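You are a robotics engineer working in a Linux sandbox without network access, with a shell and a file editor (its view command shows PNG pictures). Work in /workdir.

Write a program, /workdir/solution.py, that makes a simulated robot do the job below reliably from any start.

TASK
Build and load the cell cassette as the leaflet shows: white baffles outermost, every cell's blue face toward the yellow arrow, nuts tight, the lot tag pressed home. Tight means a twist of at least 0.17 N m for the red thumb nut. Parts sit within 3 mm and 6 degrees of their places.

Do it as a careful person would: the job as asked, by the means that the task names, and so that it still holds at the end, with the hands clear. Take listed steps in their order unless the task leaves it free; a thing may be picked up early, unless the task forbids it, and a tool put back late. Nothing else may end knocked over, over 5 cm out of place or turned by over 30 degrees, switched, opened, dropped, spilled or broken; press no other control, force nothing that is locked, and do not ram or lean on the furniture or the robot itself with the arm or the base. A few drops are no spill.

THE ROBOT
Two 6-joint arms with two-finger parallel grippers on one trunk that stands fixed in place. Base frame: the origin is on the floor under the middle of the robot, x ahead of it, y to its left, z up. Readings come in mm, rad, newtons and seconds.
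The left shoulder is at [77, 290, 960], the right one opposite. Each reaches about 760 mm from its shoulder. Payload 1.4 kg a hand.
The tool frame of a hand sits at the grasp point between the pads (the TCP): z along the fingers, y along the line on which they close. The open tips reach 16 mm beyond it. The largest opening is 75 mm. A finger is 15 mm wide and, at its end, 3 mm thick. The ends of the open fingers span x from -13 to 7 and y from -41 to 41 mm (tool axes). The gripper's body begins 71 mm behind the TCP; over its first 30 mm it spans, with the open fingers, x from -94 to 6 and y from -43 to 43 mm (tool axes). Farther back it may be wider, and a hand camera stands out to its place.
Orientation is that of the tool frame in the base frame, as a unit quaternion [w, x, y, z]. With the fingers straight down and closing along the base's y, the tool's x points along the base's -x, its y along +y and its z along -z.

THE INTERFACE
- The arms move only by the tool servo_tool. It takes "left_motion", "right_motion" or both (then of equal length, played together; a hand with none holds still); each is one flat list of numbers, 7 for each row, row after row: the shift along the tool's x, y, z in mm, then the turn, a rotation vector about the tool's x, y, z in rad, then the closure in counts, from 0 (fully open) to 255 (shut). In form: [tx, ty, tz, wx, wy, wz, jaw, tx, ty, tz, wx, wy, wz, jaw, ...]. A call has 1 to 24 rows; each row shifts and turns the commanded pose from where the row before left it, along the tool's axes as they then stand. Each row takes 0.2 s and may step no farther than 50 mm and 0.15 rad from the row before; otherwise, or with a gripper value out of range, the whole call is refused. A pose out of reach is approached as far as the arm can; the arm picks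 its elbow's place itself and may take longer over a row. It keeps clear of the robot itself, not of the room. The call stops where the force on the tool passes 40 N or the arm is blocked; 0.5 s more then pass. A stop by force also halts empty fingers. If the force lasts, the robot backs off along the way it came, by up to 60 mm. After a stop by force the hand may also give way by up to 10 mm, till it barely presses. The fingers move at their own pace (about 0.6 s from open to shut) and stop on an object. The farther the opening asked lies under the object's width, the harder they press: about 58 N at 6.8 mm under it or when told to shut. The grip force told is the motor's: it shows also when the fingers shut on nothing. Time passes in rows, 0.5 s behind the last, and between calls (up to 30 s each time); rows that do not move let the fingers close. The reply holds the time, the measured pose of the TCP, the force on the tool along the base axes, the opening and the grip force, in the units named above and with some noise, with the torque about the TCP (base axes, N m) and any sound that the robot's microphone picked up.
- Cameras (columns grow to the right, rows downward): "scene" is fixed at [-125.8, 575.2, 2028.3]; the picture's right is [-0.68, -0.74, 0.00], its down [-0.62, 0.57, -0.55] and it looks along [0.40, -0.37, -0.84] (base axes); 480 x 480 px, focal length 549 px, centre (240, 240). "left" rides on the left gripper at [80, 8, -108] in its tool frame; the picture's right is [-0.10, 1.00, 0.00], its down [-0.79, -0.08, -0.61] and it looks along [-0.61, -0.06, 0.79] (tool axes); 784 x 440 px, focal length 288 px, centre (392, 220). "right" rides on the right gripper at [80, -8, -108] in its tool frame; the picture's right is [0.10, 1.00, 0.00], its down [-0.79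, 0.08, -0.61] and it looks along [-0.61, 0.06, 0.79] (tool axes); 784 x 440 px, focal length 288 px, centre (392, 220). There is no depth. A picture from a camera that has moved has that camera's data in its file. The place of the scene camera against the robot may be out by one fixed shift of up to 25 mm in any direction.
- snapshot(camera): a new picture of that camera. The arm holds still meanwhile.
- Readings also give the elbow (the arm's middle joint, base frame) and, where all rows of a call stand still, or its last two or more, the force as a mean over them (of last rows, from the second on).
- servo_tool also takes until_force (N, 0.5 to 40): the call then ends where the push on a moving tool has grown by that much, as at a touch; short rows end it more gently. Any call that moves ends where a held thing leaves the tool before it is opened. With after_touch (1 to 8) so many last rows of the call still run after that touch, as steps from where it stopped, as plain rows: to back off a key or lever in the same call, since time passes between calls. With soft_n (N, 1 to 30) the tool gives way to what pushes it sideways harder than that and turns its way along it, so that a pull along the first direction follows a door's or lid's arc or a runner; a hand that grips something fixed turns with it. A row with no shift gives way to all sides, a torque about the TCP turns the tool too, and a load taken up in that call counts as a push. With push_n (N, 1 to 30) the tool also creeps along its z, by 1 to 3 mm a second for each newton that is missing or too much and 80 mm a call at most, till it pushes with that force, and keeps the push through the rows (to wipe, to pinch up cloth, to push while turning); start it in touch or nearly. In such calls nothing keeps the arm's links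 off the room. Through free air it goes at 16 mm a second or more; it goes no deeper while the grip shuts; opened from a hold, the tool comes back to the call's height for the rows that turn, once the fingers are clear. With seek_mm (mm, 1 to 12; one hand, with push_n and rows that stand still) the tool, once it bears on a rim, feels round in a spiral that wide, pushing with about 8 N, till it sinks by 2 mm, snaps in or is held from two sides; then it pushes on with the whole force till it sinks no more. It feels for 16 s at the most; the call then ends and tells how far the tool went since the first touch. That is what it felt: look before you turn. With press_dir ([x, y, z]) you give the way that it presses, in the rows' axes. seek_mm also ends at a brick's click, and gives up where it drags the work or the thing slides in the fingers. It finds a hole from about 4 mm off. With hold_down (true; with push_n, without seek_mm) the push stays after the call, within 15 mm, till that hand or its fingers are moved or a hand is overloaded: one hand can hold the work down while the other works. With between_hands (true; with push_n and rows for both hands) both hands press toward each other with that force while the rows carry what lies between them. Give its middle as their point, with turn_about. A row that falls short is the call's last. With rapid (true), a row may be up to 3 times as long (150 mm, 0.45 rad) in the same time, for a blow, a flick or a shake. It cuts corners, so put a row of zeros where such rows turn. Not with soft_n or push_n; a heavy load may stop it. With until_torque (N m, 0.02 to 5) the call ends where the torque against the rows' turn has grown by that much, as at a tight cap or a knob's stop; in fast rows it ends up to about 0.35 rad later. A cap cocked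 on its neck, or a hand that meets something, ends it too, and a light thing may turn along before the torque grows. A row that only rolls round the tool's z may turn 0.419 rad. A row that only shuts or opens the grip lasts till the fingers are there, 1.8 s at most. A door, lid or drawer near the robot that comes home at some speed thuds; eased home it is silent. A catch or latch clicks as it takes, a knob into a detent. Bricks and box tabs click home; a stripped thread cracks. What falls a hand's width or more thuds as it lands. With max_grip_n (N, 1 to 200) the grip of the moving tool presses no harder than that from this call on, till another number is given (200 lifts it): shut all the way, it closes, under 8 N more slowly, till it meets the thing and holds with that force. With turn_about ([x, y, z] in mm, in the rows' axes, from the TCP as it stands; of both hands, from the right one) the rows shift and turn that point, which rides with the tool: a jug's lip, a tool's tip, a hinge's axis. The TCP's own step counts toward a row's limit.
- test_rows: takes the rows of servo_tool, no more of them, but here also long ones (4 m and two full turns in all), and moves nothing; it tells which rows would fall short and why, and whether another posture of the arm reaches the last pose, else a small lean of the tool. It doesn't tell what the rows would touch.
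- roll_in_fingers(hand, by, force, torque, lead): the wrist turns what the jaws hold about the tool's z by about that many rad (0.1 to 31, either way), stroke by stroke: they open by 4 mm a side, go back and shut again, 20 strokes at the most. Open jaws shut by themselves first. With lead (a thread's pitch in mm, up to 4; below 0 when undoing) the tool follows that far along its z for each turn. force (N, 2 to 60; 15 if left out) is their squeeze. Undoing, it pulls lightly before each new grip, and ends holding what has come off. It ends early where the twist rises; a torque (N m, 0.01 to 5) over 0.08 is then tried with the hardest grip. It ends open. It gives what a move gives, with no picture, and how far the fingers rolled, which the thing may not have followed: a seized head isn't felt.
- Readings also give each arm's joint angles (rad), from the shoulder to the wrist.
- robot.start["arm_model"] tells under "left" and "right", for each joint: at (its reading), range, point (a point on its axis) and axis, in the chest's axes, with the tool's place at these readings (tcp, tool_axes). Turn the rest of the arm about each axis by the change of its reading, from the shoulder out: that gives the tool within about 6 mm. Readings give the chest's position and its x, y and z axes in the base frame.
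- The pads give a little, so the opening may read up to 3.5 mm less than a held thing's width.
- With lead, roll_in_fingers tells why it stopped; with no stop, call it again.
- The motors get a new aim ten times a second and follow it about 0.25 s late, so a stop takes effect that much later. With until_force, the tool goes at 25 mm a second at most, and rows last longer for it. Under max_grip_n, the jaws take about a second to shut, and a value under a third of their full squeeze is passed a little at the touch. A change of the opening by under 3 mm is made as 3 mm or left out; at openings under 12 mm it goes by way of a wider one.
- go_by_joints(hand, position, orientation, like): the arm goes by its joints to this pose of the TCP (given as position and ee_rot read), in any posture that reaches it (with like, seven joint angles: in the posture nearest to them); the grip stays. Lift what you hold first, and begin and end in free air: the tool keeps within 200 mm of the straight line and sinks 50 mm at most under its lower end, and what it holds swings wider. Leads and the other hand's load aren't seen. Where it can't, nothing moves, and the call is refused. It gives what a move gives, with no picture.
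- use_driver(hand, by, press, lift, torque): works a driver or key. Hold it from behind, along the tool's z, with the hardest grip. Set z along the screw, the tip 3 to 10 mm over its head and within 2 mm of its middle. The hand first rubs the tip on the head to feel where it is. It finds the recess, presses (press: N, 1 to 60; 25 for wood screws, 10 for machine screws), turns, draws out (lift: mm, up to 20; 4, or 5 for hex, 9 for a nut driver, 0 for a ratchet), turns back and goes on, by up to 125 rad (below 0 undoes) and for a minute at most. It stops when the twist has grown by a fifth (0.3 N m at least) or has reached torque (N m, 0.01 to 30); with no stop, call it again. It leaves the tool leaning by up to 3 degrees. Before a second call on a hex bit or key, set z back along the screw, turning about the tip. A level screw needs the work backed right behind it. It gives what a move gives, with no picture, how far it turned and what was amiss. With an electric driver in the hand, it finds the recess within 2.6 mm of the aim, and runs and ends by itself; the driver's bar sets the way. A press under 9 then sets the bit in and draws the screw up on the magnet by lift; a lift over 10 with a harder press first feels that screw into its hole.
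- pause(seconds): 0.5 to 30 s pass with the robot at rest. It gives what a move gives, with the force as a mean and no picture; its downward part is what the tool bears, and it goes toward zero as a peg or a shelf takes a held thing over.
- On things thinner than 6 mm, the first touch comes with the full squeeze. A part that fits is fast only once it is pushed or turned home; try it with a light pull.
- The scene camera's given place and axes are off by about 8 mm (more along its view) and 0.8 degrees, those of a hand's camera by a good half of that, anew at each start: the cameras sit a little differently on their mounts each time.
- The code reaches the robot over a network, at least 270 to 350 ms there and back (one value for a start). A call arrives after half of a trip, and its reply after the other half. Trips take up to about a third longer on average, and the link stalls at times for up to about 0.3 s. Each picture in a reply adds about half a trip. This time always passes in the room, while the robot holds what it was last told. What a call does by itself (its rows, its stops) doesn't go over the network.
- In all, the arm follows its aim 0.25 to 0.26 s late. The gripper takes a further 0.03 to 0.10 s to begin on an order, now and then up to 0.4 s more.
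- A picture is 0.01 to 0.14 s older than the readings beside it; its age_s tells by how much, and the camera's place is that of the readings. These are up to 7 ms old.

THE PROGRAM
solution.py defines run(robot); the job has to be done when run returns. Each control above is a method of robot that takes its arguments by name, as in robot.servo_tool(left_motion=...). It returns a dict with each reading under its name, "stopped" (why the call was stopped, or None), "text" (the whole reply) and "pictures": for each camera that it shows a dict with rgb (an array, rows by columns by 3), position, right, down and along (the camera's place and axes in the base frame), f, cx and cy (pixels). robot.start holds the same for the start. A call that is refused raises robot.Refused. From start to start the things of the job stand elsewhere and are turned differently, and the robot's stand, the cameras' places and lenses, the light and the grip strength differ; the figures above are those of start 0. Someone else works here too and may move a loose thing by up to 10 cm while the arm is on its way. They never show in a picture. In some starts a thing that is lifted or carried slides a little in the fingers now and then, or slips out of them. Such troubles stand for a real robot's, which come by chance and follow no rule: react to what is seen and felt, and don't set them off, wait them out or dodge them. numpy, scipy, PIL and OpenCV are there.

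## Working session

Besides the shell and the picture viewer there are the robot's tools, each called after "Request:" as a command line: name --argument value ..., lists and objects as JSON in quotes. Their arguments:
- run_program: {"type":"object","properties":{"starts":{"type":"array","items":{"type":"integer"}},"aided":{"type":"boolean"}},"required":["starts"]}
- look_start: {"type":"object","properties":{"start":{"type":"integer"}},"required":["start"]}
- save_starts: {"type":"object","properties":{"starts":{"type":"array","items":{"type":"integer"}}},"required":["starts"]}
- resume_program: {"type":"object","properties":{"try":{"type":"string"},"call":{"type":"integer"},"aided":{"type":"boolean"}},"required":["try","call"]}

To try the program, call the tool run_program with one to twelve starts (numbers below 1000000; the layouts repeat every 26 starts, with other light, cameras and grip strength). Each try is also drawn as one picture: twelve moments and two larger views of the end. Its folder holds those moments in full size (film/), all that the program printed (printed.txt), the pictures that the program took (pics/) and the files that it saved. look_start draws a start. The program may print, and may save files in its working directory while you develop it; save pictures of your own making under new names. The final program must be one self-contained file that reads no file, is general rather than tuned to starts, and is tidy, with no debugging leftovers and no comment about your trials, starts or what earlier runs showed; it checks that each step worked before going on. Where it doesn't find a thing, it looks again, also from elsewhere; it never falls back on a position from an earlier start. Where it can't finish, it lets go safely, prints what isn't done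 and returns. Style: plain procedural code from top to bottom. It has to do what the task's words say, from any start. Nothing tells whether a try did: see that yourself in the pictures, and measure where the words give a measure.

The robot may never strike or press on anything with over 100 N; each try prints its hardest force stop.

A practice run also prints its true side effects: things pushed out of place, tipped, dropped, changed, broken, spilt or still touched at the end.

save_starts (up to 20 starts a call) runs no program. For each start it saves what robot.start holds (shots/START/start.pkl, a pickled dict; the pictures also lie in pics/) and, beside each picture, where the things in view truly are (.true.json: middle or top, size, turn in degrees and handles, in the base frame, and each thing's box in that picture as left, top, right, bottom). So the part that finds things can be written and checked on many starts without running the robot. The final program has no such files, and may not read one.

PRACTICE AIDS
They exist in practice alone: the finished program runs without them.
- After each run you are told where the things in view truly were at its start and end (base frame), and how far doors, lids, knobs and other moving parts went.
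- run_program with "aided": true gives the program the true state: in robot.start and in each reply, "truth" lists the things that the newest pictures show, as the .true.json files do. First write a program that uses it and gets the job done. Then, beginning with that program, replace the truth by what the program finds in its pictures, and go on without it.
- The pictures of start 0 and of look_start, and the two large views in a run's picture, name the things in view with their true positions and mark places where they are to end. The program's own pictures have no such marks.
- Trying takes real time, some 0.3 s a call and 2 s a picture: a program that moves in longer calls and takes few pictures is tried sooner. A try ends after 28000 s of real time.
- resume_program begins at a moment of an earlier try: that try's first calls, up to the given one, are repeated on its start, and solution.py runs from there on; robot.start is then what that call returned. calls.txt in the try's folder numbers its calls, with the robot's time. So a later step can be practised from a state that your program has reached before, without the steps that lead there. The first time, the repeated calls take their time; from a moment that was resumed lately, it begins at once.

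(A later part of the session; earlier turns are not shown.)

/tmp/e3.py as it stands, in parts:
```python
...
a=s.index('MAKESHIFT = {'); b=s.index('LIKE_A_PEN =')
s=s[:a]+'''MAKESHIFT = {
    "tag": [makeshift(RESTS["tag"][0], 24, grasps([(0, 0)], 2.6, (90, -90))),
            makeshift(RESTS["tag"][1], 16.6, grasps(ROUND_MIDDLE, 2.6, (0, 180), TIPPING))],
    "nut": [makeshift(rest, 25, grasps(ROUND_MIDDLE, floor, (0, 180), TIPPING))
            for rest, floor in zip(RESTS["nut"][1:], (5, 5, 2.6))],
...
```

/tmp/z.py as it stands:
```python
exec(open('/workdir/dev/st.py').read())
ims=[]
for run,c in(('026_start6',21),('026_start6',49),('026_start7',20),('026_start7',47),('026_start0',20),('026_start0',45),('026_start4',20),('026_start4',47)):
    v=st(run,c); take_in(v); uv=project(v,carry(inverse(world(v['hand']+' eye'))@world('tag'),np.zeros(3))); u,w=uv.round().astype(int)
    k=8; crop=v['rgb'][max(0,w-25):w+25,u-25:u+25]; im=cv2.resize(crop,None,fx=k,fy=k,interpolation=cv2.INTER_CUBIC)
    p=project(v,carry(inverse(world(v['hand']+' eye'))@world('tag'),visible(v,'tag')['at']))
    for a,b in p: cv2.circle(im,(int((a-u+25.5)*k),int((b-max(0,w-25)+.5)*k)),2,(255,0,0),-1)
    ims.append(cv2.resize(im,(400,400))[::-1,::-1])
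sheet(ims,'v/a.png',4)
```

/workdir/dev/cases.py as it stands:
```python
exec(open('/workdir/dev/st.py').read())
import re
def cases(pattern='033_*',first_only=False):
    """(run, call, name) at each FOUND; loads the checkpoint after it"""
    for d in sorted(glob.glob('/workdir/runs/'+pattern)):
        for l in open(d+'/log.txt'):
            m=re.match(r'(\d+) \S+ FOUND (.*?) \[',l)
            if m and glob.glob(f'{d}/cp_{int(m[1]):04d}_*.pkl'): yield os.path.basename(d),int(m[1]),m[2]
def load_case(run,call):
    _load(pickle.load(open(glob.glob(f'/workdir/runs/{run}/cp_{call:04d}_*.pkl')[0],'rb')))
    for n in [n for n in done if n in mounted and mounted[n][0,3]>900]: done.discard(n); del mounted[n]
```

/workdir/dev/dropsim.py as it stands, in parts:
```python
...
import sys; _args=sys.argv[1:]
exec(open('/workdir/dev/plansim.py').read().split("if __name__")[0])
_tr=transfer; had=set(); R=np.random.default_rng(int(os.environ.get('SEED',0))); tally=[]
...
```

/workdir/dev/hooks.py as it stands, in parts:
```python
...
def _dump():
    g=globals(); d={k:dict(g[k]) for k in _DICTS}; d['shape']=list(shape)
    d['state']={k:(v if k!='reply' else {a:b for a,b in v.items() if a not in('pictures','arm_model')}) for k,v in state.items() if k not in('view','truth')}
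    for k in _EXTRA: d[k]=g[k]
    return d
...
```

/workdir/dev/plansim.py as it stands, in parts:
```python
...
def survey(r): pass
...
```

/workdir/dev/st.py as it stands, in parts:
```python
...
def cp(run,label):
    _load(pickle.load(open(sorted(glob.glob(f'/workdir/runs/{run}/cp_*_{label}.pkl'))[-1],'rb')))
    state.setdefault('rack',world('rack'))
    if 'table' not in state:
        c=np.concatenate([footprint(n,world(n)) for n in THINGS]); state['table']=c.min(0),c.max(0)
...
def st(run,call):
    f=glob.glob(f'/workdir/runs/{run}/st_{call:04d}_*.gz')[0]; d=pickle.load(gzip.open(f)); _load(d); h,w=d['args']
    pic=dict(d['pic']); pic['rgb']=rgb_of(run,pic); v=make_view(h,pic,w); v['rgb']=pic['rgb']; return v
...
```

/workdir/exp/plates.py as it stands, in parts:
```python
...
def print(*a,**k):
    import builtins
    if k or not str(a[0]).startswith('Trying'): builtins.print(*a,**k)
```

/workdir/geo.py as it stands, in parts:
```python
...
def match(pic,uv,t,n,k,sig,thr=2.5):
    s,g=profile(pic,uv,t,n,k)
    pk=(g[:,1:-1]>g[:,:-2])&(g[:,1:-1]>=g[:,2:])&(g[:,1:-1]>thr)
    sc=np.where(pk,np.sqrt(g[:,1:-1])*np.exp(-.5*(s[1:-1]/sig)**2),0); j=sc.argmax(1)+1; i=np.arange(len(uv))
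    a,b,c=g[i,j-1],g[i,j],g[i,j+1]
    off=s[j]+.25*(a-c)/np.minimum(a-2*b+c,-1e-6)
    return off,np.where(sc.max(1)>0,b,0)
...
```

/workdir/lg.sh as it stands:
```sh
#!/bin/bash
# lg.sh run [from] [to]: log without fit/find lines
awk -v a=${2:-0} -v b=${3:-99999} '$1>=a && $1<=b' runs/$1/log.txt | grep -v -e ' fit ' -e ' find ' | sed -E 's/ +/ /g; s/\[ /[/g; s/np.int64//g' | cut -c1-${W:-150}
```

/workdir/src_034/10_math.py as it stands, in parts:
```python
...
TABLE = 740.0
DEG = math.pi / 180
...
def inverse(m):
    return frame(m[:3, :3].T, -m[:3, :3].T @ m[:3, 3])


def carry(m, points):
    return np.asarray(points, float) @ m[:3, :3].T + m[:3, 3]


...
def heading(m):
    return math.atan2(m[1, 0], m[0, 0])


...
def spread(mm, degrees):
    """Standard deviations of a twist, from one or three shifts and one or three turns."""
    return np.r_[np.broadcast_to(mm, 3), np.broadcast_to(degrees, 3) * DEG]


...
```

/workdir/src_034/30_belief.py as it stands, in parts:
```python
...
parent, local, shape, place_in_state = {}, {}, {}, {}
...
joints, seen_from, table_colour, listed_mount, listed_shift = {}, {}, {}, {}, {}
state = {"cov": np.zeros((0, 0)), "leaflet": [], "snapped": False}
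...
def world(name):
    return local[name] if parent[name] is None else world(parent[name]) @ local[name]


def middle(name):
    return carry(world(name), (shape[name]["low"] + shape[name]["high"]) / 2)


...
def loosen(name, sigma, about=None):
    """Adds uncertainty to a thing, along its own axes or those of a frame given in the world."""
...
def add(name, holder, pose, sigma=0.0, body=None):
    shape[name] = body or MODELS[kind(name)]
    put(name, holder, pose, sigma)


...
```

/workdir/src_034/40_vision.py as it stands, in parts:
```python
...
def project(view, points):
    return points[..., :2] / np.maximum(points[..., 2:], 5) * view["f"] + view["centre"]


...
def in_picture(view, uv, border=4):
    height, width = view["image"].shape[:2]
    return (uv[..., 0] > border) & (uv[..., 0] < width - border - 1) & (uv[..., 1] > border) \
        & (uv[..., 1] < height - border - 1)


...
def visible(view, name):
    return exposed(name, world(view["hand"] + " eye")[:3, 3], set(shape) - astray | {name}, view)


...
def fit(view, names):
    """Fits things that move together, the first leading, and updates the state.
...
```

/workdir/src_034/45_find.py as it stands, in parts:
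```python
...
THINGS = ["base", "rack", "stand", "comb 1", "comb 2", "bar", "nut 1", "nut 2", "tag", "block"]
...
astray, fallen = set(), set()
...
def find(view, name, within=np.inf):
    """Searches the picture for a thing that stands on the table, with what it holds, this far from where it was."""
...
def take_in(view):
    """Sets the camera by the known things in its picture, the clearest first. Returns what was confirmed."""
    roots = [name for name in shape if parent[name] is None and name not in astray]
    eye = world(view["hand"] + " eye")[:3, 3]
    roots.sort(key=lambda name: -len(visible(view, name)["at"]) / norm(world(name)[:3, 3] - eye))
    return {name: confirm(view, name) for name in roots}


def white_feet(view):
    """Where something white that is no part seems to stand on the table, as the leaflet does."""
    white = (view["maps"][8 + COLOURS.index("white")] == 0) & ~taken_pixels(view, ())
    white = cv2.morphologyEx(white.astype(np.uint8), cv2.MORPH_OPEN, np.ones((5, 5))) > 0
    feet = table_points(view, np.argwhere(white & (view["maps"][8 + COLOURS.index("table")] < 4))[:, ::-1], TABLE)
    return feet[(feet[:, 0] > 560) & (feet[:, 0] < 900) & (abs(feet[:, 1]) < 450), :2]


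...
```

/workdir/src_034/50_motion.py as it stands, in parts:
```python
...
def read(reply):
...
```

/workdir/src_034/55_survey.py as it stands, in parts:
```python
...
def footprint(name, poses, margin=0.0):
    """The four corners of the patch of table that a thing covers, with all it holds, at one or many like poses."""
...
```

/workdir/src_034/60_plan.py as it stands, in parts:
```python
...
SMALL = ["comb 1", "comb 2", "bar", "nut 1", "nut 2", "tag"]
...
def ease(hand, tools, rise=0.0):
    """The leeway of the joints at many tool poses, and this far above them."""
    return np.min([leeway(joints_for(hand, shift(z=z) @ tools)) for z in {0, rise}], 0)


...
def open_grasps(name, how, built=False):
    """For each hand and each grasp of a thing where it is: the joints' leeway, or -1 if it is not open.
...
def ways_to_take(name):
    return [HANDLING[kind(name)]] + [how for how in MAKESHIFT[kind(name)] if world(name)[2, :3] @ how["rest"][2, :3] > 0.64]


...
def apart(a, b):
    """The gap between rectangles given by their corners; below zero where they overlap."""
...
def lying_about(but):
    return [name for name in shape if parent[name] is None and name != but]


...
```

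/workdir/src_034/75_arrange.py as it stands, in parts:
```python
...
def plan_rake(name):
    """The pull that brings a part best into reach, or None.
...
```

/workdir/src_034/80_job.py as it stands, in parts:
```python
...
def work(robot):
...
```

View /workdir/runs/034_start104/film.png

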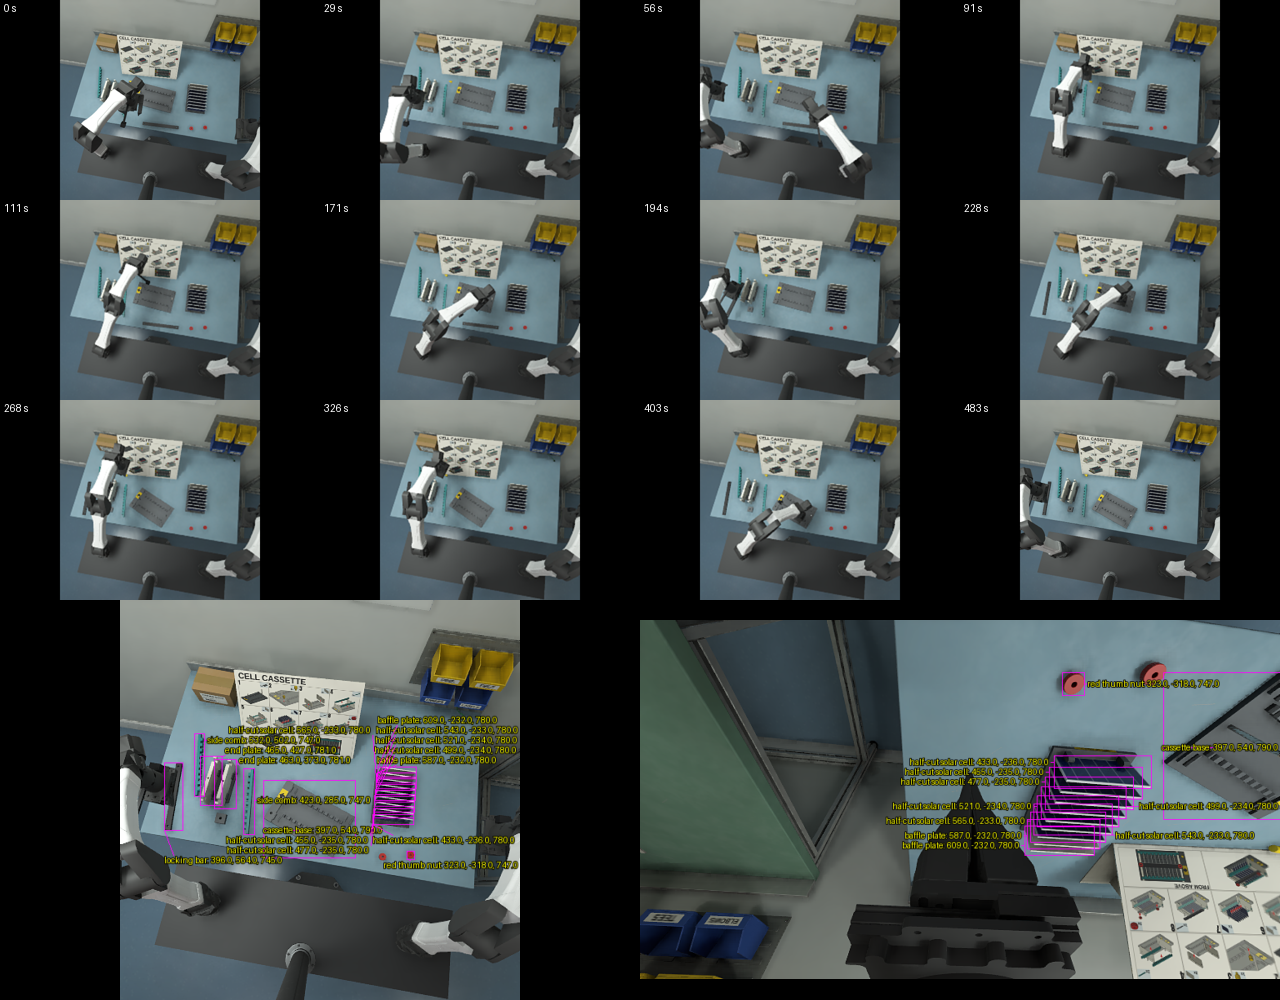

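```bash
cd /workdir; grep -v -e ' fit ' -e arrive runs/034_start104/log.txt | awk '$1>=18 && $1<=34 || $1>=84 && $1<=100' | sed -E 's/ +/ /g' | cut -c1-130 | awk '!/find tag/ || $(NF-2)>0.72' | head -70; cat dev/show.py | head -20; C=3 S=420 python dev/show.py 034_start104:22 034_start104:26 034_start104:90 034_start104:92 034_start104:99 034_start104:132
```

```text
18 68.8 tooth comb 1 [np.int64(0), np.int64(14), np.int64(8)]
20 73.0 tooth comb 2 [np.int64(0), np.int64(15), np.int64(13)]
20 73.0 tooth comb 1 [np.int64(0), np.int64(10), np.int64(15)]
20 73.0 tooth comb 1 [np.int64(1), np.int64(23), np.int64(24)]
20 73.0 tooth comb 2 [np.int64(0), np.int64(12), np.int64(22)]
20 73.0 tooth comb 1 [np.int64(0), np.int64(15), np.int64(13)]
20 73.0 tooth comb 2 [np.int64(0), np.int64(13), np.int64(14)]
20 73.0 tooth comb 1 [np.int64(0), np.int64(15), np.int64(15)]
20 73.0 tooth comb 2 [np.int64(1), np.int64(23), np.int64(24)]
20 73.0 tooth comb 1 [np.int64(0), np.int64(14), np.int64(14)]
20 73.0 tooth comb 2 [np.int64(0), np.int64(23), np.int64(22)]
20 73.0 tooth comb 1 [np.int64(1), np.int64(24), np.int64(25)]
20 73.0 tooth comb 2 [np.int64(0), np.int64(13), np.int64(18)]
20 73.0 tooth comb 1 [np.int64(0), np.int64(14), np.int64(11)]
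20 73.0 tooth comb 2 [np.int64(1), np.int64(15), np.int64(13)]
20 73.0 tooth comb 1 [np.int64(0), np.int64(14), np.int64(8)]
20 73.0 tooth comb 1 [np.int64(0), np.int64(10), np.int64(15)]
20 73.0 tooth comb 2 [np.int64(0), np.int64(15), np.int64(13)]
20 73.0 blue [0.98 0.91 0.93 0.95 0.85 0.82 0.86 0. 0. 0. 0. 0. 0. 0. 0. 0. 0. 0. ]
20 73.0 CHECKPOINT survey wall 298 cpu 52
22 91.1 tooth comb 1 [np.int64(0), np.int64(15), np.int64(14)]
22 91.1 tooth comb 2 [np.int64(0), np.int64(13), np.int64(14)]
22 91.1 find tag [577.54 269.13 748.4 ] 0.89 0.81 1.0
22 91.1 find tag [577.66 268.84 748.4 ] 0.91 0.81 1.0
22 91.1 find tag [752.79 14.9 748.4 ] 0.75 0.83 0.0
22 91.1 SOUGHT tag True
22 91.1 TRANSFER tag left [-141.3 -55.3 16. ] [ 0.15 0.68 -0.72]
24 99.3 tooth comb 1 [np.int64(1), np.int64(15), np.int64(16)]
24 99.3 tooth comb 2 [np.int64(1), np.int64(16), np.int64(13)]
27 105.3 tooth comb 1 [np.int64(1), np.int64(15), np.int64(16)]
27 105.3 tooth comb 2 [np.int64(1), np.int64(16), np.int64(13)]
27 105.3 TROUBLE tag is not where it was
28 111.0 CHECKPOINT tag wall 343 cpu 58
30 115.9 tooth comb 1 [np.int64(0), np.int64(16), np.int64(13)]
30 115.9 tooth comb 2 [np.int64(0), np.int64(13), np.int64(6)]
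30 115.9 find tag [623.65 314.64 748.4 ] 0.8 0.8 0.21
30 115.9 find tag [623.71 314.27 748.4 ] 0.8 0.8 0.21
30 115.9 find tag [624.54 310.62 748.4 ] 0.77 0.68 0.34
30 115.9 find tag [623.48 315.08 748.4 ] 0.82 0.8 0.21
30 115.9 SOUGHT tag False
32 123.8 tooth comb 1 [np.int64(0), np.int64(11), np.int64(6)]
32 123.8 find tag [623.9 314.73 748.4 ] 0.9 0.99 0.48
32 123.8 find tag [623.45 309.33 748.41] 0.74 0.78 0.55
32 123.8 find tag [621.77 309.59 748.41] 0.74 0.79 0.55
32 123.8 find tag [622.4 308.33 748.4 ] 0.78 0.76 0.55
32 123.8 find tag [622.41 309.6 748.4 ] 0.74 0.78 0.55
32 123.8 find tag [625.1 314.46 748.4 ] 0.88 0.99 0.48
32 123.8 SOUGHT tag False
86 269.9 tooth comb 2 [np.int64(1), np.int64(14), np.int64(14)]
86 269.9 tooth comb 1 [np.int64(0), np.int64(12), np.int64(15)]
86 269.9 find tag [624.08 315.06 748.4 ] 0.94 0.84 0.61
86 269.9 find tag [624.12 314.8 748.4 ] 0.94 0.84 0.61
86 269.9 find tag [624.05 313.44 748.4 ] 0.75 0.83 0.57
86 269.9 find tag [624.4 314.93 748.4 ] 0.94 0.84 0.61
86 269.9 SOUGHT tag False
88 275.9 tooth comb 2 [np.int64(1), np.int64(16), np.int64(15)]
88 275.9 tooth comb 1 [np.int64(0), np.int64(15), np.int64(15)]
88 275.9 find tag [624.57 313.79 748.4 ] 0.93 0.77 0.64
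88 275.9 find tag [624.18 313.67 748.4 ] 0.93 0.78 0.64
88 275.9 find tag [623.43 313.86 748.41] 0.93 0.78 0.64
88 275.9 find tag [624.88 313.54 748.4 ] 0.92 0.77 0.64
88 275.9 SOUGHT tag False
90 282.4 tooth comb 1 [np.int64(0), np.int64(24), np.int64(23)]
90 282.4 tooth comb 2 [np.int64(1), np.int64(13), np.int64(22)]
90 282.4 find tag [624.46 311.16 748.4 ] 0.82 0.64 0.69
90 282.4 find tag [623.55 312.9 748.4 ] 0.87 0.69 0.68
90 282.4 find tag [717.1 84.92 751.85] 0.73 1.14 0.0
90 282.4 SOUGHT tag True
90 282.4 CHECKPOINT tag wall 576 cpu 111
92 289.8 tooth comb 1 [np.int64(0), np.int64(16), np.int64(13)]
"""show.py run:call ... (or run:a-b) -> v/a.png : overlays"""
import sys,glob,os
from PIL import Image
fs=[]
for a in sys.argv[1:]:
    if ':' in a: r,a=a.split(':')
    have=sorted(int(f[-8:-4]) for f in glob.glob(f'runs/{r}/ov_*.jpg'))
    if '-' in a: lo,hi=map(int,a.split('-')); fs+=[(r,k) for k in have if lo<=k<=hi]
    else: fs.append((r,min(have,key=lambda k:abs(k-int(a)))))
c=min(int(os.environ.get('C',2)),len(fs)); w=int(os.environ.get('S',1560//c)); h=w*440//784
W=Image.new('RGB',(c*w,h*((len(fs)+c-1)//c)))
for i,(r,k) in enumerate(fs): W.paste(Image.open(f'runs/{r}/ov_{k:04d}.jpg').resize((w,h),Image.LANCZOS),((i%c)*w,(i//c)*h))
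W.save('v/a.png'); print([k for r,k in fs])
[22, 27, 90, 92, 99, 132]
```

View /workdir/v/a.png

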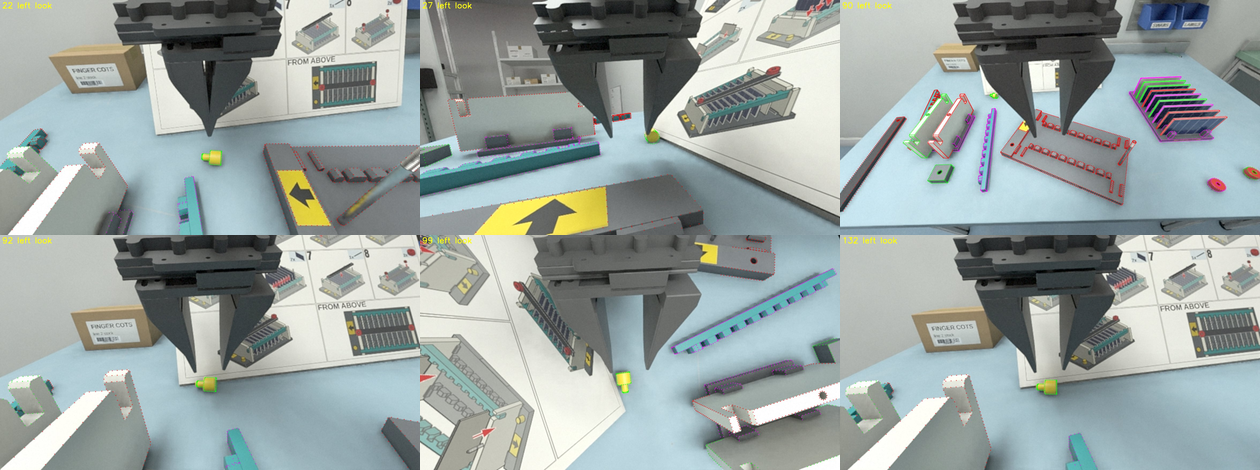

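```bash
cd /workdir; export OMP_NUM_THREADS=1 OPENBLAS_NUM_THREADS=1; cat > /tmp/t5.py <<'EOF'
exec(open('/workdir/dev/cases.py').read())
load_case('034_start104',90)
back,boxes,low,high=state['leaflet'][0]; L=inverse(back); print(L[:3,3],heading(L)/DEG,boxes, carry(back,middle('tag')))
for c in (90,100,130):
    load_case('034_start104',c); print(c,middle('tag'),world('tag')[:3,2])
    for how in ways_to_take('tag'):
        tools=world('tag')@how['grasps']; og=open_grasps('tag',how)['left']
        print(how['width'],[(k,round(float(e),2),bool(o>0)) for k,(e,o) in enumerate(zip(ease('left',tools,22),og)) if e>-0.1])
    t=time.time(); print('rake',plan_rake('tag') is not None,time.time()-t)
for c in (86,92,99):
    v=st('034_start104',c); take_in(v); 
    if c==99: VERB=1; find(v,'tag'); print(world('tag')[:3,2]); VERB=0
    f=white_feet(v); print(c,len(f),[(y,np.percentile(carry(back,np.c_[s,np.full(len(s),TABLE)])[:,0],[10,50]).round(1)) for y in range(160,361,40) for s in [f[abs(f[:,1]-y)<10]] if len(s)>5])
EOF
timeout 500 python /tmp/t5.py
```

```text
[668.75 -79.06 740.  ] 3.3026283616514287 [[[ -3.   -20.     0.  ]
  [120.   443.13 400.  ]]] [-23.76 393.91   3.76]
90 [623.55 312.9  748.4 ] [-0.24 -0.97 -0.  ]
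16.6 [(0, 0.09, True), (1, 0.1, True), (2, 0.1, False), (3, 0.0, False), (13, 0.01, False), (14, 0.09, False), (15, 0.12, False), (16, 0.12, False), (17, 0.12, True)]
24 [(5, 0.32, False), (6, 0.75, False), (7, 1.04, False), (8, 1.05, False), (9, 0.92, False)]
rake False 7.071346282958984
100 [624.68 313.64 748.4 ] [-0.18 -0.98  0.  ]
16.6 [(13, 0.04, False), (14, 0.09, False), (15, 0.09, False), (16, 0.09, False), (17, 0.08, False)]
24 [(5, 0.27, False), (6, 0.7, False), (7, 1.03, False), (8, 1.07, False), (9, 0.93, False)]
rake False 5.272791385650635
130 [624.06 313.22 748.4 ] [-0.17 -0.99 -0.  ]
16.6 [(0, -0.03, False), (1, -0.02, False), (2, 0.01, False), (3, -0.03, False), (13, -0.05, False), (14, -0.01, False), (15, -0.02, False), (16, -0.02, False), (17, -0.03, False)]
24 [(5, 0.32, False), (6, 0.76, False), (7, 1.04, False), (8, 1.04, False), (9, 0.89, False)]
rake False 5.556199312210083
86 1840 [(160, array([-9.9, -8.7])), (200, array([-9.5, -8.4])), (240, array([-8.5, -7.7])), (280, array([-8.2, -7.1])), (360, array([15.5, 58.9]))]
92 496 [(160, array([-5.6, -5.3])), (360, array([16.8, 54.6]))]
find tag [624.48 313.98 748.4 ] 0.89 0.79 0.83
find tag [626.11 310.   748.4 ] 0.58 0.79 0.41
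find tag [622.87 309.68 748.4 ] 0.49 0.67 0.57
find tag [624.64 313.9  748.4 ] 0.89 0.79 0.84
find tag [624.5  313.83 748.4 ] 0.89 0.79 0.83
find tag [628.93 312.79 748.4 ] 0.57 0.84 0.45
find tag [623.15 310.63 748.4 ] 0.55 0.67 0.58
find tag [623.34 307.73 751.85] 0.63 1.32 0.71
find tag [623.9  310.66 751.85] 0.63 1.36 0.66
find tag [623.91 310.44 751.85] 0.62 1.38 0.68
find tag [623.91 310.45 751.85] 0.61 1.38 0.69
find tag [623.89 310.41 751.85] 0.61 1.38 0.69
find tag [627.17 304.96 751.85] 0.59 1.28 0.32
find tag [623.78 310.27 751.85] 0.65 1.36 0.69
[-0.18 -0.98 -0.  ]
99 1902 [(200, array([ 55.5, 174.1])), (240, array([42.8, 46.7])), (280, array([146.9, 202.8])), (320, array([-10. ,  -8.8])), (360, array([-1.6, 17.9]))]
```

```bash
cd /workdir; export OMP_NUM_THREADS=1 OPENBLAS_NUM_THREADS=1; cat dev/plansim.py; cat > /tmp/t6.py <<'EOF'
exec(open('/workdir/dev/cases.py').read())
for d in sorted(glob.glob('/workdir/runs/034_*')):
    run=os.path.basename(d)
    for l in open(d+'/log.txt'):
        m=re.match(r'(\d+) \S+ TROUBLE (.*?) is not where',l)
        if m:
            n=m[2]; cp(run,'survey'); a=world(n)
            for f in sorted(glob.glob(d+'/cp_*')):
                c=int(f.split('cp_')[1][:4])
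                if c>=int(m[1]):
                    load_case(run,c)
                    if n not in astray: break
            b=world(n)
            print(run,m[1],c,n,parent[n],a[:2,3].round(),(b-a)[:2,3].round(),round(heading(b@inverse(a))/DEG),sorted((round(float(apart(*(footprint(k,world(k)) for k in (n,o))))),o) for o in lying_about(n))[:1] if parent[n] is None else '')
EOF
timeout 500 python /tmp/t6.py
```

```text
"""plansim.py run ... : runs the job logic with ideal skills from a survey checkpoint"""
exec(open('/workdir/dev/st.py').read())
out=[]
def wake(r): pass
def survey(r): pass
def examine(r,n): pass
def park(r,h): pass
def recover(r): pass
def pick(r,hand,name,hold,how): put(name,hand,inverse(hold)); held[hand]=name; out.append(f'aside {name} {where0[name]}' )
def set_down(r,hand,spot): n=held.pop(hand); put(n,None,spot); out[-1]+=f'->{where(n)}'
def transfer(r,name,hand,hold,seat): put(name,'base',seat); mounted[name]=seat
def fasten(r,n): return True
def drag(robot,way,blockers,handle,hand,hold):
    name=root(handle)
    for other in blockers:
        if not stop_over(robot, other, list(footprint(name, way, 14)), False): out.append('NOPLACE '+other); raise LookupError("no place for " + other)
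    a=where(name); put(name,None,way[-1]); out.append(f'DRAG {name} {a}->{where(name)} by {handle} {hand} [{len(done)}]')
def travel(r,hand,pose): set_joints(hand,joints_in_reach(hand,pose))
def park(r,hand): travel(r,hand,mirrored(hand,330,460,970,0,5))
def take(r,hand,name,hold,how): put(name,hand,inverse(hold)); held[hand]=name; out.append('H'+hand[0])
def set_jaws(*a,**k): pass
back_off=check_hold=slide=arrive=expect=set_jaws
def look(*a,**k): return {}
def inspect(r,n,*a,**k):
    if n in astray: astray.discard(n); out.append(f'RAKED {n} {where(n)} {dict(held)}')
def pick(r,hand,name,hold,how):
    travel(r,hand,ABOVE@world(name)@hold); put(name,hand,inverse(hold)); held[hand]=name; out.append(f'aside {name} {where0.get(name)}')
def set_down(r,hand,spot): n=held.pop(hand); put(n,None,spot); out[-1]+=f'->{where(n)}'; park(r,hand)
def transfer(r,name,hand,hold,seat): put(name,'base',seat); mounted[name]=seat; held.pop(hand,None); park(r,hand)
if __name__=='__main__':
  VERB=int(os.environ.get('V',0))
  for r in sys.argv[1:]:
    cp(r,'survey'); c=np.concatenate([footprint(n,world(n)) for n in THINGS]); state['table']=c.min(0)-(0,80),c.max(0)+(0,80); out.clear(); t=time.time(); where0={n:where(n) for n in THINGS}
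    try: work(None); res='OK'
    except RuntimeError as e: res='FAIL '+str(e)
    print(r,res,round(time.time()-t),'s:',' | '.join(out),flush=True)
034_start104 27 28 tag None [579. 271.] [44. 42.] 2 [(60, 'comb 1')]
034_start105 653 654 nut 2 None [ 337. -354.] [ 34. -40.] 0 [(13, 'rack')]
034_start106 687 689 bar None [353. 130.] [150. 392.] 96 [(83, 'stand')]
034_start107 29 33 tag None [342. 319.] [-2. -1.] 6 [(-4, 'bar')]
034_start111 49 50 tag None [272. 372.] [  50. -524.] 145 [(23, 'nut 1')]
034_start112 602 603 nut 1 None [ 332. -115.] [ 216. -317.] 54 [(113, 'rack')]
034_start113 24 28 tag None [357. 270.] [ 2. 88.] 45 [(0, 'block')]
034_start114 797 798 nut 1 None [ 387. -229.] [ 198. -107.] 59 [(45, 'rack')]
```

```bash
cd /workdir; export OMP_NUM_THREADS=1 OPENBLAS_NUM_THREADS=1; mkdir -p mv; cat > dev/mvprep.py <<'EOF'
"""mvprep.py run: saves the state before each small part is first handled"""
__name__='x'; exec(open('/workdir/dev/plansim.py').read())
r=sys.argv[1]; had=set(); VERB=0
def save(name):
    if name in SMALL and name not in had and not held:
        had.add(name); pickle.dump(_dump(),open(f'/workdir/mv/{int(r.split("start")[1])%26}_{name.replace(" ","")}.pkl','wb'))
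_p,_t=pick,transfer
def pick(r_,hand,name,*a): save(name); _p(r_,hand,name,*a)
def transfer(r_,name,*a): save(name); _t(r_,name,*a)
cp(r,'survey'); c=np.concatenate([footprint(n,world(n)) for n in THINGS]); state['table']=c.min(0)-(0,80),c.max(0)+(0,80); where0={}
try: work(None); print(r,'ok')
except RuntimeError as e: print(r,e)
EOF
python - <<'EOF' > /tmp/lay.txt
import glob,os
best={}
for f in sorted(glob.glob('/workdir/runs/*/cp_*survey.pkl')):
    r=f.split('/')[-2]; best[int(r.split('start')[1])%26]=r
print('\n'.join(best[k] for k in sorted(best)))
EOF
cat /tmp/lay.txt | xargs; (cat /tmp/lay.txt | xargs -P2 -n1 timeout 400 python dev/mvprep.py > /tmp/prep.out 2>&1 &) ; for s in 107 113 108 115; do echo == $s; grep -E 'TROUBLE|SOUGHT|TRANSFER|STOPOVER|RAKE|DRAGGED|HANDOVER|LOCATE|FOUND|POOR|shut|PRESSED' runs/034_start$s/log.txt | sed -E 's/ +/ /g' | cut -c1-110 | awk '/TRANSFER end plate/{exit} {print}' | head -24; done
```

```text
034_start104 034_start105 034_start106 034_start107 034_start108 034_start109 034_start110 034_start111 034_start112 034_start113 034_start114 034_start115 033_start90 028_start13 029_start14 027_start15 027_start16 027_start17 027_start18 027_start19 033_start98 028_start21 028_start22 033_start101 029_start24 033_start103
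== 107
22 76.6 SOUGHT tag False
24 83.1 SOUGHT tag False
27 93.0 SOUGHT tag False
27 93.0 STOPOVER tag left [400.04 556.89] 0
29 100.0 SOUGHT tag False
29 100.0 TROUBLE tag is not where it was
33 110.4 SOUGHT tag True
35 115.3 SOUGHT tag True
35 115.3 STOPOVER tag left [389.81 518.72] 0
43 135.6 shut 15.6
58 164.3 SOUGHT tag True
58 164.3 TRANSFER tag left [-141.3 -55.3 16. ] [-0.36 0.6 -0.72]
67 189.0 shut 15.3
73 207.2 POOR HOLD tag
79 223.3 POOR HOLD tag
86 236.4 POOR HOLD tag
93 247.8 POOR HOLD tag
107 279.1 shut 15.3
121 297.7 PRESSED True True [[-0.06 -0.02 -0.39]]
== 113
22 78.2 SOUGHT tag True
22 78.2 STOPOVER tag left [386. 491.87] 0
24 85.7 SOUGHT tag False
24 85.7 TROUBLE tag is not where it was
28 97.2 SOUGHT tag True
30 102.3 SOUGHT tag True
30 102.3 STOPOVER tag left [483.79 476.51] 0
37 120.3 shut 23.0
52 146.2 SOUGHT tag True
52 146.2 TRANSFER tag left [-141.3 -55.3 16. ] [ 0.29 -0.46 -0.84]
60 168.0 shut 15.4
99 257.0 shut 15.4
111 272.7 PRESSED True True [[ 0.02 0.02 -0.33]]
111 272.7 STOPOVER nut 2 left [418.84 463.32] 0
120 302.6 shut 23.4
== 108
22 84.7 SOUGHT tag True
22 84.7 STOPOVER tag left [360.82 500.81] 0
29 103.7 shut 22.8
44 133.2 SOUGHT tag True
44 133.2 TRANSFER tag left [-141.3 -55.3 16. ] [-0.04 0.77 -0.64]
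52 154.7 shut 15.6
127 313.5 TRANSFER tag left [-141.3 -55.3 16. ] [ 0.19 0.63 -0.75]
138 343.0 shut 0.0
140 347.0 TROUBLE no grip on tag
155 394.8 STOPOVER bar left [454.23 559.69] 0
165 447.8 shut 21.3
188 495.4 shut 9.5
201 514.5 DRAGGED base [-1.69 -0.16 0.05 0. -0.04 -0.34] [-0.13 -0.93 -0.35 -0.23 -0.07 -0.52]
213 550.6 LOCATE tag [454.56 287.19 744.9 ] [ 0.98 0.21 -0.05] [0.15 0.15] [0.6 0.58]
217 570.9 FOUND tag [453.75 287.74 747.04] [-1. -0. -0.04]
219 583.2 RAKE tag None left [482.95 288.73 758.47] [ 0.62 0.04 -0.78] [436.87 286.09] [420.33 285.14]
234 628.1 RAKED tag True [420.33 285.14]
238 639.8 LOCATE tag [433.43 285.75 746.94] [ 0.99 0.09 -0.08] [0.15 0.14] [0.6 0.58]
242 657.0 FOUND tag [433.17 285.81 747.64] [-1. 0. -0.06]
244 668.9 RAKE tag None left [462.14 286.46 758.8 ] [ 0.5 0.02 -0.87] [404.61 284.56] [388.27 284.03]
259 710.9 RAKED tag True [388.27 284.03]
263 722.7 LOCATE tag [399.87 285.88 748.15] [ 0.39 -0.92 -0.08] [0.15 0.14] [0.6 0.67]
267 743.0 FOUND tag [399.54 285.73 748.06] [-1. -0. -0.05]
267 743.0 TRANSFER tag left [-141.3 -55.3 16. ] [ 0.73 0.04 -0.68]
== 115
22 89.6 SOUGHT tag False
24 95.8 SOUGHT tag True
24 95.8 STOPOVER tag left [383.43 470.62] 0
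32 114.9 shut 23.0
47 140.6 SOUGHT tag True
47 140.6 TRANSFER tag left [-141.3 -55.3 16. ] [-0.23 0.49 -0.84]
56 160.6 shut 15.6
78 207.3 SOUGHT comb 1 False
91 237.7 shut 15.5
104 256.9 PRESSED True True [[-0.02 -0.23 -0.24]]
106 272.4 RAKE nut 1 bar right [ 628.08 -296.48 903.42] [ 0.71 0.14 -0.69] [ 513.52 -318.35] [ 645.62 -293.13]
114 293.1 shut 21.1
116 295.0 HANDOVER bar left (array([[ 0.54, -0.74, -0.41, 509.22],
126 322.6 shut 21.2
130 330.5 RAKE nut 1 bar right [ 626.38 -248.24 903.66] [ 0.71 -0.14 -0.69] [ 550.74 -232.74] [ 684.15 -260.05
138 354.4 RAKED nut 1 True [ 684.15 -260.05]
138 354.4 HANDOVER bar right (array([[ 0.16, -0.89, -0.43, 441.22],
143 372.6 SOUGHT nut 1 False
147 380.2 SOUGHT nut 1 False
149 384.6 shut 20.9
154 395.7 SOUGHT nut 1 False
157 405.8 SOUGHT nut 1 False
166 421.3 SOUGHT nut 1 False
```

```bash
cd /workdir; best() { awk -v a=$2 -v b=$3 '$1>=a && $1<=b && $3=="find"' runs/$1/log.txt | sed -E 's/ +/ /g; s/\[ /[/' | awk '{q=$(NF-2); if(q>m[$1]){m[$1]=q; l[$1]=$0}} END{for(k in l) print l[k]}' | sort -n | cut -c1-90; }; best 034_start107 22 35; best 034_start115 22 24; best 034_start115 130 260; echo; W=130 ./lg.sh 034_start108 52 140 | grep -v -e arrive -e tooth -e route -e 'side view' | head -60
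```

```text
22 76.6 find tag [344.44 316.48 748.4 ] 0.73 0.79 0.97
24 83.1 find tag [343.1 317.75 748.4 ] 0.78 0.74 0.84
27 93.0 find tag [343.12 315.59 748.4 ] 0.8 0.74 1.0
29 100.0 find tag [344.27 316.26 748.4 ] 0.74 0.79 0.99
33 110.4 find tag [342.38 316.89 748.4 ] 0.84 0.78 1.0
35 115.3 find tag [342.18 316.58 748.4 ] 0.84 0.75 1.0
22 89.6 find tag [620.33 404.33 748.4 ] 0.8 0.89 0.62
24 95.8 find tag [621.29 404.6 748.4 ] 0.96 0.79 1.0
168 427.2 find nut 1 [809.51 -136.21 747.01] 0.58 2.0 0.0
177 445.4 find nut 1 [694.91 -261.69 747. ] 0.83 2.52 1.0

52 154.7 shut 15.6
54 156.8 in hand [0.43 -0.01 -1.32 -0. -0.43 -0.01]
57 170.9 NO SIDE VIEW
61 181.7 hover tag [1.1 -0.08 13.8 ]
65 191.3 hover tag [-0.8 1.13 13.43]
68 197.9 hover tag [-0.18 0.48 13.03]
71 202.4 dipped [-1.64 1.44 7.72] [-0.2, -0.2, 1.7]
73 207.0 push 7 [-0.3, 0.2, 8.2] []
75 210.1 push 15 [1.2, 0.9, 15.5] []
78 213.4 NO SIDE VIEW
78 213.4 pushed (7, 15) [-2.08 1.58 7.66]
82 220.8 pull [-0.03 0.1 10.04] [0.8, 0.4, -0.8]
90 238.6 hover tag [-1.34 -0.06 13.19]
94 248.5 hover tag [-1.06 0.89 14.74]
98 258.1 hover tag [-0.79 -0.77 14.43]
101 263.1 dipped [-0.64 0.99 7.11] [0.5, 1.3, 1.3]
103 267.6 push 7 [1.1, 0.6, 7.8] []
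105 270.7 push 15 [1.8, 0.7, 15.9] []
108 274.1 NO SIDE VIEW
108 274.1 pushed (7, 15) [-0.66 0.98 7.01]
110 279.1 push 15 [0.5, 0.7, 15.3] []
112 282.0 push 21 [2.0, 0.2, 22.7] []
114 284.9 push 26 [0.2, -0.1, 28.7] []
117 289.2 NO SIDE VIEW
117 289.2 pushed (15, 21, 26) [-0.66 1.04 6.95]
122 298.0 IN SEAT tag [-2.27 0.66 6.65] True
122 298.0 stray 86
122 298.0 NO SIDE VIEW
122 298.0 IN SEAT tag [-2.27 0.66 6.65] True
122 298.0 stray 86
122 298.0 CHECKPOINT tag wall 590 cpu 90
127 313.5 TRANSFER tag left [-141.3 -55.3 16. ] [0.19 0.63 -0.75]
135 338.6 at grasp tag [3.31 0.34 -3.82 -0.47 -0.15 -0.33] [-2.5, 0.8, 3.1]
136 340.1 at grasp tag [4.41 0.94 -5.24 -0.1 0.67 0.1 ] [-2.6, 1.1, 5.3]
137 341.5 at grasp tag [4.39 1.2 -4.96 0.08 0.61 0.07] [-3.8, 1.9, 6.7]
138 343.0 shut 0.0
140 347.0 TROUBLE no grip on tag
```

```bash
cd /workdir; W=130 ./lg.sh 034_start115 166 420 | grep -E 'TROUBLE|SOUGHT.*True|TRANSFER|STOPOVER|RAKE|DRAGGED|LOCATE|FOUND|POOR' | head -20; C=3 S=420 python dev/show.py 034_start107:22 034_start107:24 034_start107:29 034_start115:138 034_start115:143 034_start115:22
```

```text
166 421.3 TRANSFER end plate 1 left [-114. 0. 10.] [0.49 0.12 -0.87]
177 445.4 SOUGHT nut 1 True
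200 491.0 STOPOVER comb 1 left [473.47 367.38] 0
220 538.0 STOPOVER comb 2 left [496.56 414.65] 0
268 629.7 DRAGGED base [3.44 3.44 0.06 -0.01 -0.01 0.87] [0.39 2.7 -1.46 -0.1 0.1 1.14]
268 629.7 TRANSFER end plate 2 left [114. 0. 10.] [0.49 0.12 -0.87]
306 718.1 TRANSFER comb 2 left [0. -66.5 54. ] [0. 0. -1.]
333 772.7 TRANSFER comb 1 left [0. 66.5 54. ] [-0. 0. -1.]
400 932.6 DRAGGED rack [-0.77 2.95 -0.01 -0.01 0.03 0.64] [-0.34 -0.72 -0.18 -0.03 0.14 -0.12]
400 932.6 TRANSFER baffle 1 right [88. 0. 10.] [0.15 0.31 -0.94]
[22, 24, 29, 133, 143, 22]
```

View /workdir/v/a.png

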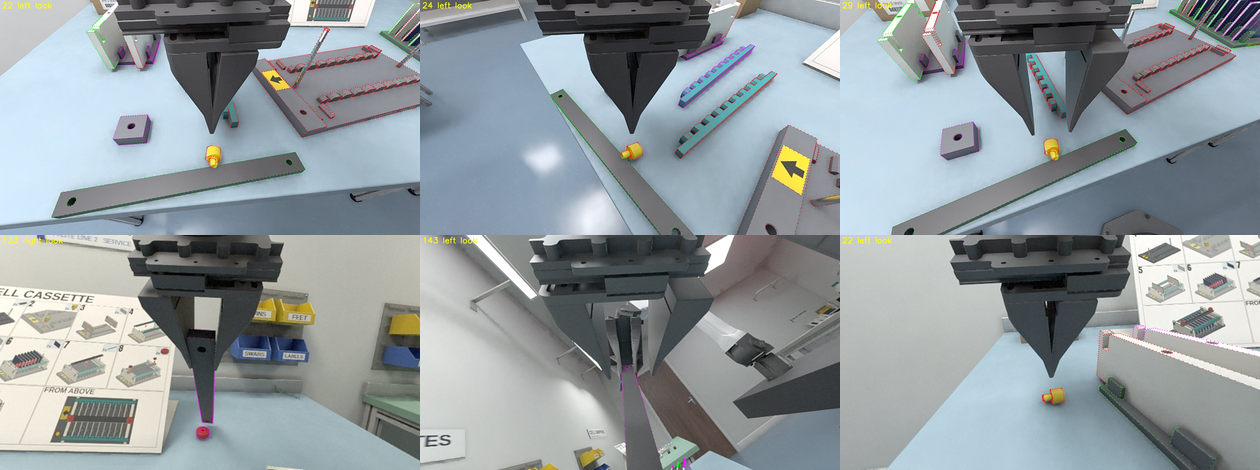

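```bash
cd /workdir; cat z.py | head -30 | cut -c1-200; ls runs/034_start115/ov_01[3-7]* | xargs -n1 basename | xargs; grep -v ' fit ' runs/034_start115/log.txt | awk '$1>=130 && $1<=143' | grep -v -e tooth -e arrive| cut -c1-160
```

```text
"""z.py half-width thing run:call ... -> v/a.png: overlays cropped round a thing (call a-b = all; RAW=1 without dots)"""
exec(open('/workdir/dev/st.py').read())
from PIL import Image,ImageDraw
h=int(sys.argv[1]); name=sys.argv[2]; fs=[]
for a in sys.argv[3:]:
    if ':' in a: r,a=a.split(':')
    have=sorted(int(f[-8:-4]) for f in glob.glob(f'runs/{r}/ov_*.jpg'))
    if '-' in a: lo,hi=map(int,a.split('-')); fs+=[(r,k) for k in have if lo<=k<=hi]
    else: fs.append((r,min(have,key=lambda k:abs(k-int(a)))))
c=min(int(os.environ.get('C',4)),len(fs)); w=int(os.environ.get('S',1600//max(c,2))); hh=h*3//4; t=w*hh//h
W=Image.new('RGB',(c*w,t*((len(fs)+c-1)//c)))
for i,(r,a) in enumerate(fs):
    v=st(r,a); n=held.get(v['hand']) or list(held.values())[0] if name=='held' else name
    u=project(v,carry(inverse(world(v['hand']+' eye')),middle(n))); cx,cy=int(1568-2*u[0]),int(880-2*u[1])
    im=Image.open(f'runs/{r}/ov_{a:04d}.jpg') if not os.environ.get('RAW') else Image.fromarray(overlay(v,v['rgb'],[]))
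    im=im.crop((cx-h,cy-hh,cx+h,cy+hh)).resize((w,t),Image.LANCZOS); ImageDraw.Draw(im).text((4,2),f"{r[9:]}:{a} {v['hand']}",fill=(255,255,0))
    W.paste(im,((i%c)*w,(i//c)*t))
W.save('v/a.png'); print([a for r,a in fs])
ov_0130.jpg ov_0133.jpg ov_0143.jpg ov_0147.jpg ov_0154.jpg ov_0157.jpg ov_0166.jpg ov_0168.jpg ov_0171.jpg ov_0175.jpg ov_0177.jpg ov_0179.jpg
130 330.5 in hand [-0.99  0.03  1.4   0.09  0.24 -0.14]
130 330.5 RAKE nut 1 bar right [ 626.38 -248.24  903.66] [ 0.71 -0.14 -0.69] [ 550.74 -232.74] [ 684.15 -260.05]
130 330.5 route right 3 0.0 991.3
138 354.4 RAKED nut 1 True [ 684.15 -260.05]
138 354.4 HANDOVER bar right (array([[  0.16,  -0.89,  -0.43, 441.22],
138 354.4 route right 20 0.0 1042.42
143 372.6 SOUGHT nut 1 False
```

```bash
cd /workdir; export OMP_NUM_THREADS=1 OPENBLAS_NUM_THREADS=1; cat > /tmp/t7.py <<'EOF'
exec(open('/workdir/dev/st.py').read())
def stats(run,c,name):
    v=st(run,c); astray.discard(name); take_in(v); loosen(name,spread(1,2)); r=fit(v,[name])[name]
    s=visible(v,name); uv=project(v,carry(inverse(world(v['hand']+' eye'))@world(name),s['probes'])).round().astype(int); uv=uv[in_picture(v,uv)]
    px=v['image'][uv[:,1],uv[:,0]]; cc=np.log((px+8)/(table_colour[v['hand']]+8)); warm=cc[:,0]-cc[:,2]; green=cc[:,1]-(cc[:,0]+cc[:,2])/2
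    print(run,c,v['hand'],np.round(r,2),'table',table_colour[v['hand']].round(),'px',np.median(px,0).round(),'warm',np.percentile(warm,[10,50,90]).round(2),'green',np.percentile(green,[10,50,90]).round(2))
for c in (22,24,29,35,73): stats('034_start107',c,'tag')
for s in range(104,116):
    if s!=107: stats(f'034_start{s}',22,'tag')
EOF
timeout 300 python /tmp/t7.py; cat /tmp/prep.out | wc -l
```

```text
034_start107 22 left [  0.42   1.   182.69] table [130. 155. 170.] px [225. 194.  41.] warm [1.29 1.82 2.01] green [0.35 0.6  0.69]
034_start107 24 left [  0.69   0.97 166.49] table [130. 155. 170.] px [168. 144.  33.] warm [1.14 1.66 1.93] green [0.32 0.51 0.65]
034_start107 29 left [  0.45   1.   180.61] table [130. 155. 170.] px [190. 163.  38.] warm [1.1  1.73 1.87] green [0.27 0.56 0.62]
034_start107 35 left [  0.41   1.   177.27] table [130. 155. 170.] px [189. 163.  36.] warm [1.3  1.74 1.99] green [0.35 0.55 0.68]
034_start107 73 left [  0.5    0.1  129.74] table [130. 155. 170.] px [255. 240. 132.] warm [0.88 0.88 0.89] green [0.21 0.22 0.22]
034_start104 22 left [  0.96   0.82 173.05] table [124. 155. 164.] px [198. 179.  59.] warm [0.35 1.4  1.85] green [0.04 0.4  0.62]
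034_start105 22 left [  0.36   0.75 165.05] table [148. 170. 168.] px [180. 157.  43.] warm [0.05 1.47 1.89] green [0.01 0.45 0.65]
034_start106 22 left [  0.83   0.9  173.28] table [108. 130. 141.] px [154. 136.  28.] warm [0.9  1.74 2.  ] green [0.21 0.57 0.69]
034_start108 22 left [  0.8    0.88 165.95] table [130. 146. 148.] px [167. 137.  36.] warm [0.48 1.49 1.74] green [0.08 0.44 0.56]
034_start109 22 left [  0.89   0.82 167.54] table [140. 161. 167.] px [193. 169.  54.] warm [0.28 1.42 1.79] green [0.03 0.44 0.61]
034_start110 22 left [  0.85   0.93 177.08] table [113. 137. 145.] px [150. 135.  27.] warm [0.95 1.81 2.04] green [0.24 0.61 0.71]
2Traceback (most recent call last):
  File "/tmp/t7.py", line 9, in <module>
    if s!=107: stats(f'034_start{s}',22,'tag')
               ~~~~~^^^^^^^^^^^^^^^^^^^^^^^^^^
  File "/tmp/t7.py", line 3, in stats
    v=st(run,c); astray.discard(name); take_in(v); loosen(name,spread(1,2)); r=fit(v,[name])[name]
  File "<string>", line 17, in st
IndexError: list index out of range
```

```bash
cd /workdir; export OMP_NUM_THREADS=1 OPENBLAS_NUM_THREADS=1; C=4 S=330 python z.py 60 tag 034_start107:22 034_start107:35 034_start107:58 034_start107:73 034_start108:71 034_start108:108 034_start108:122 034_start108:124
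```

```text
[22, 35, 58, 73, 71, 108, 122, 125]
```

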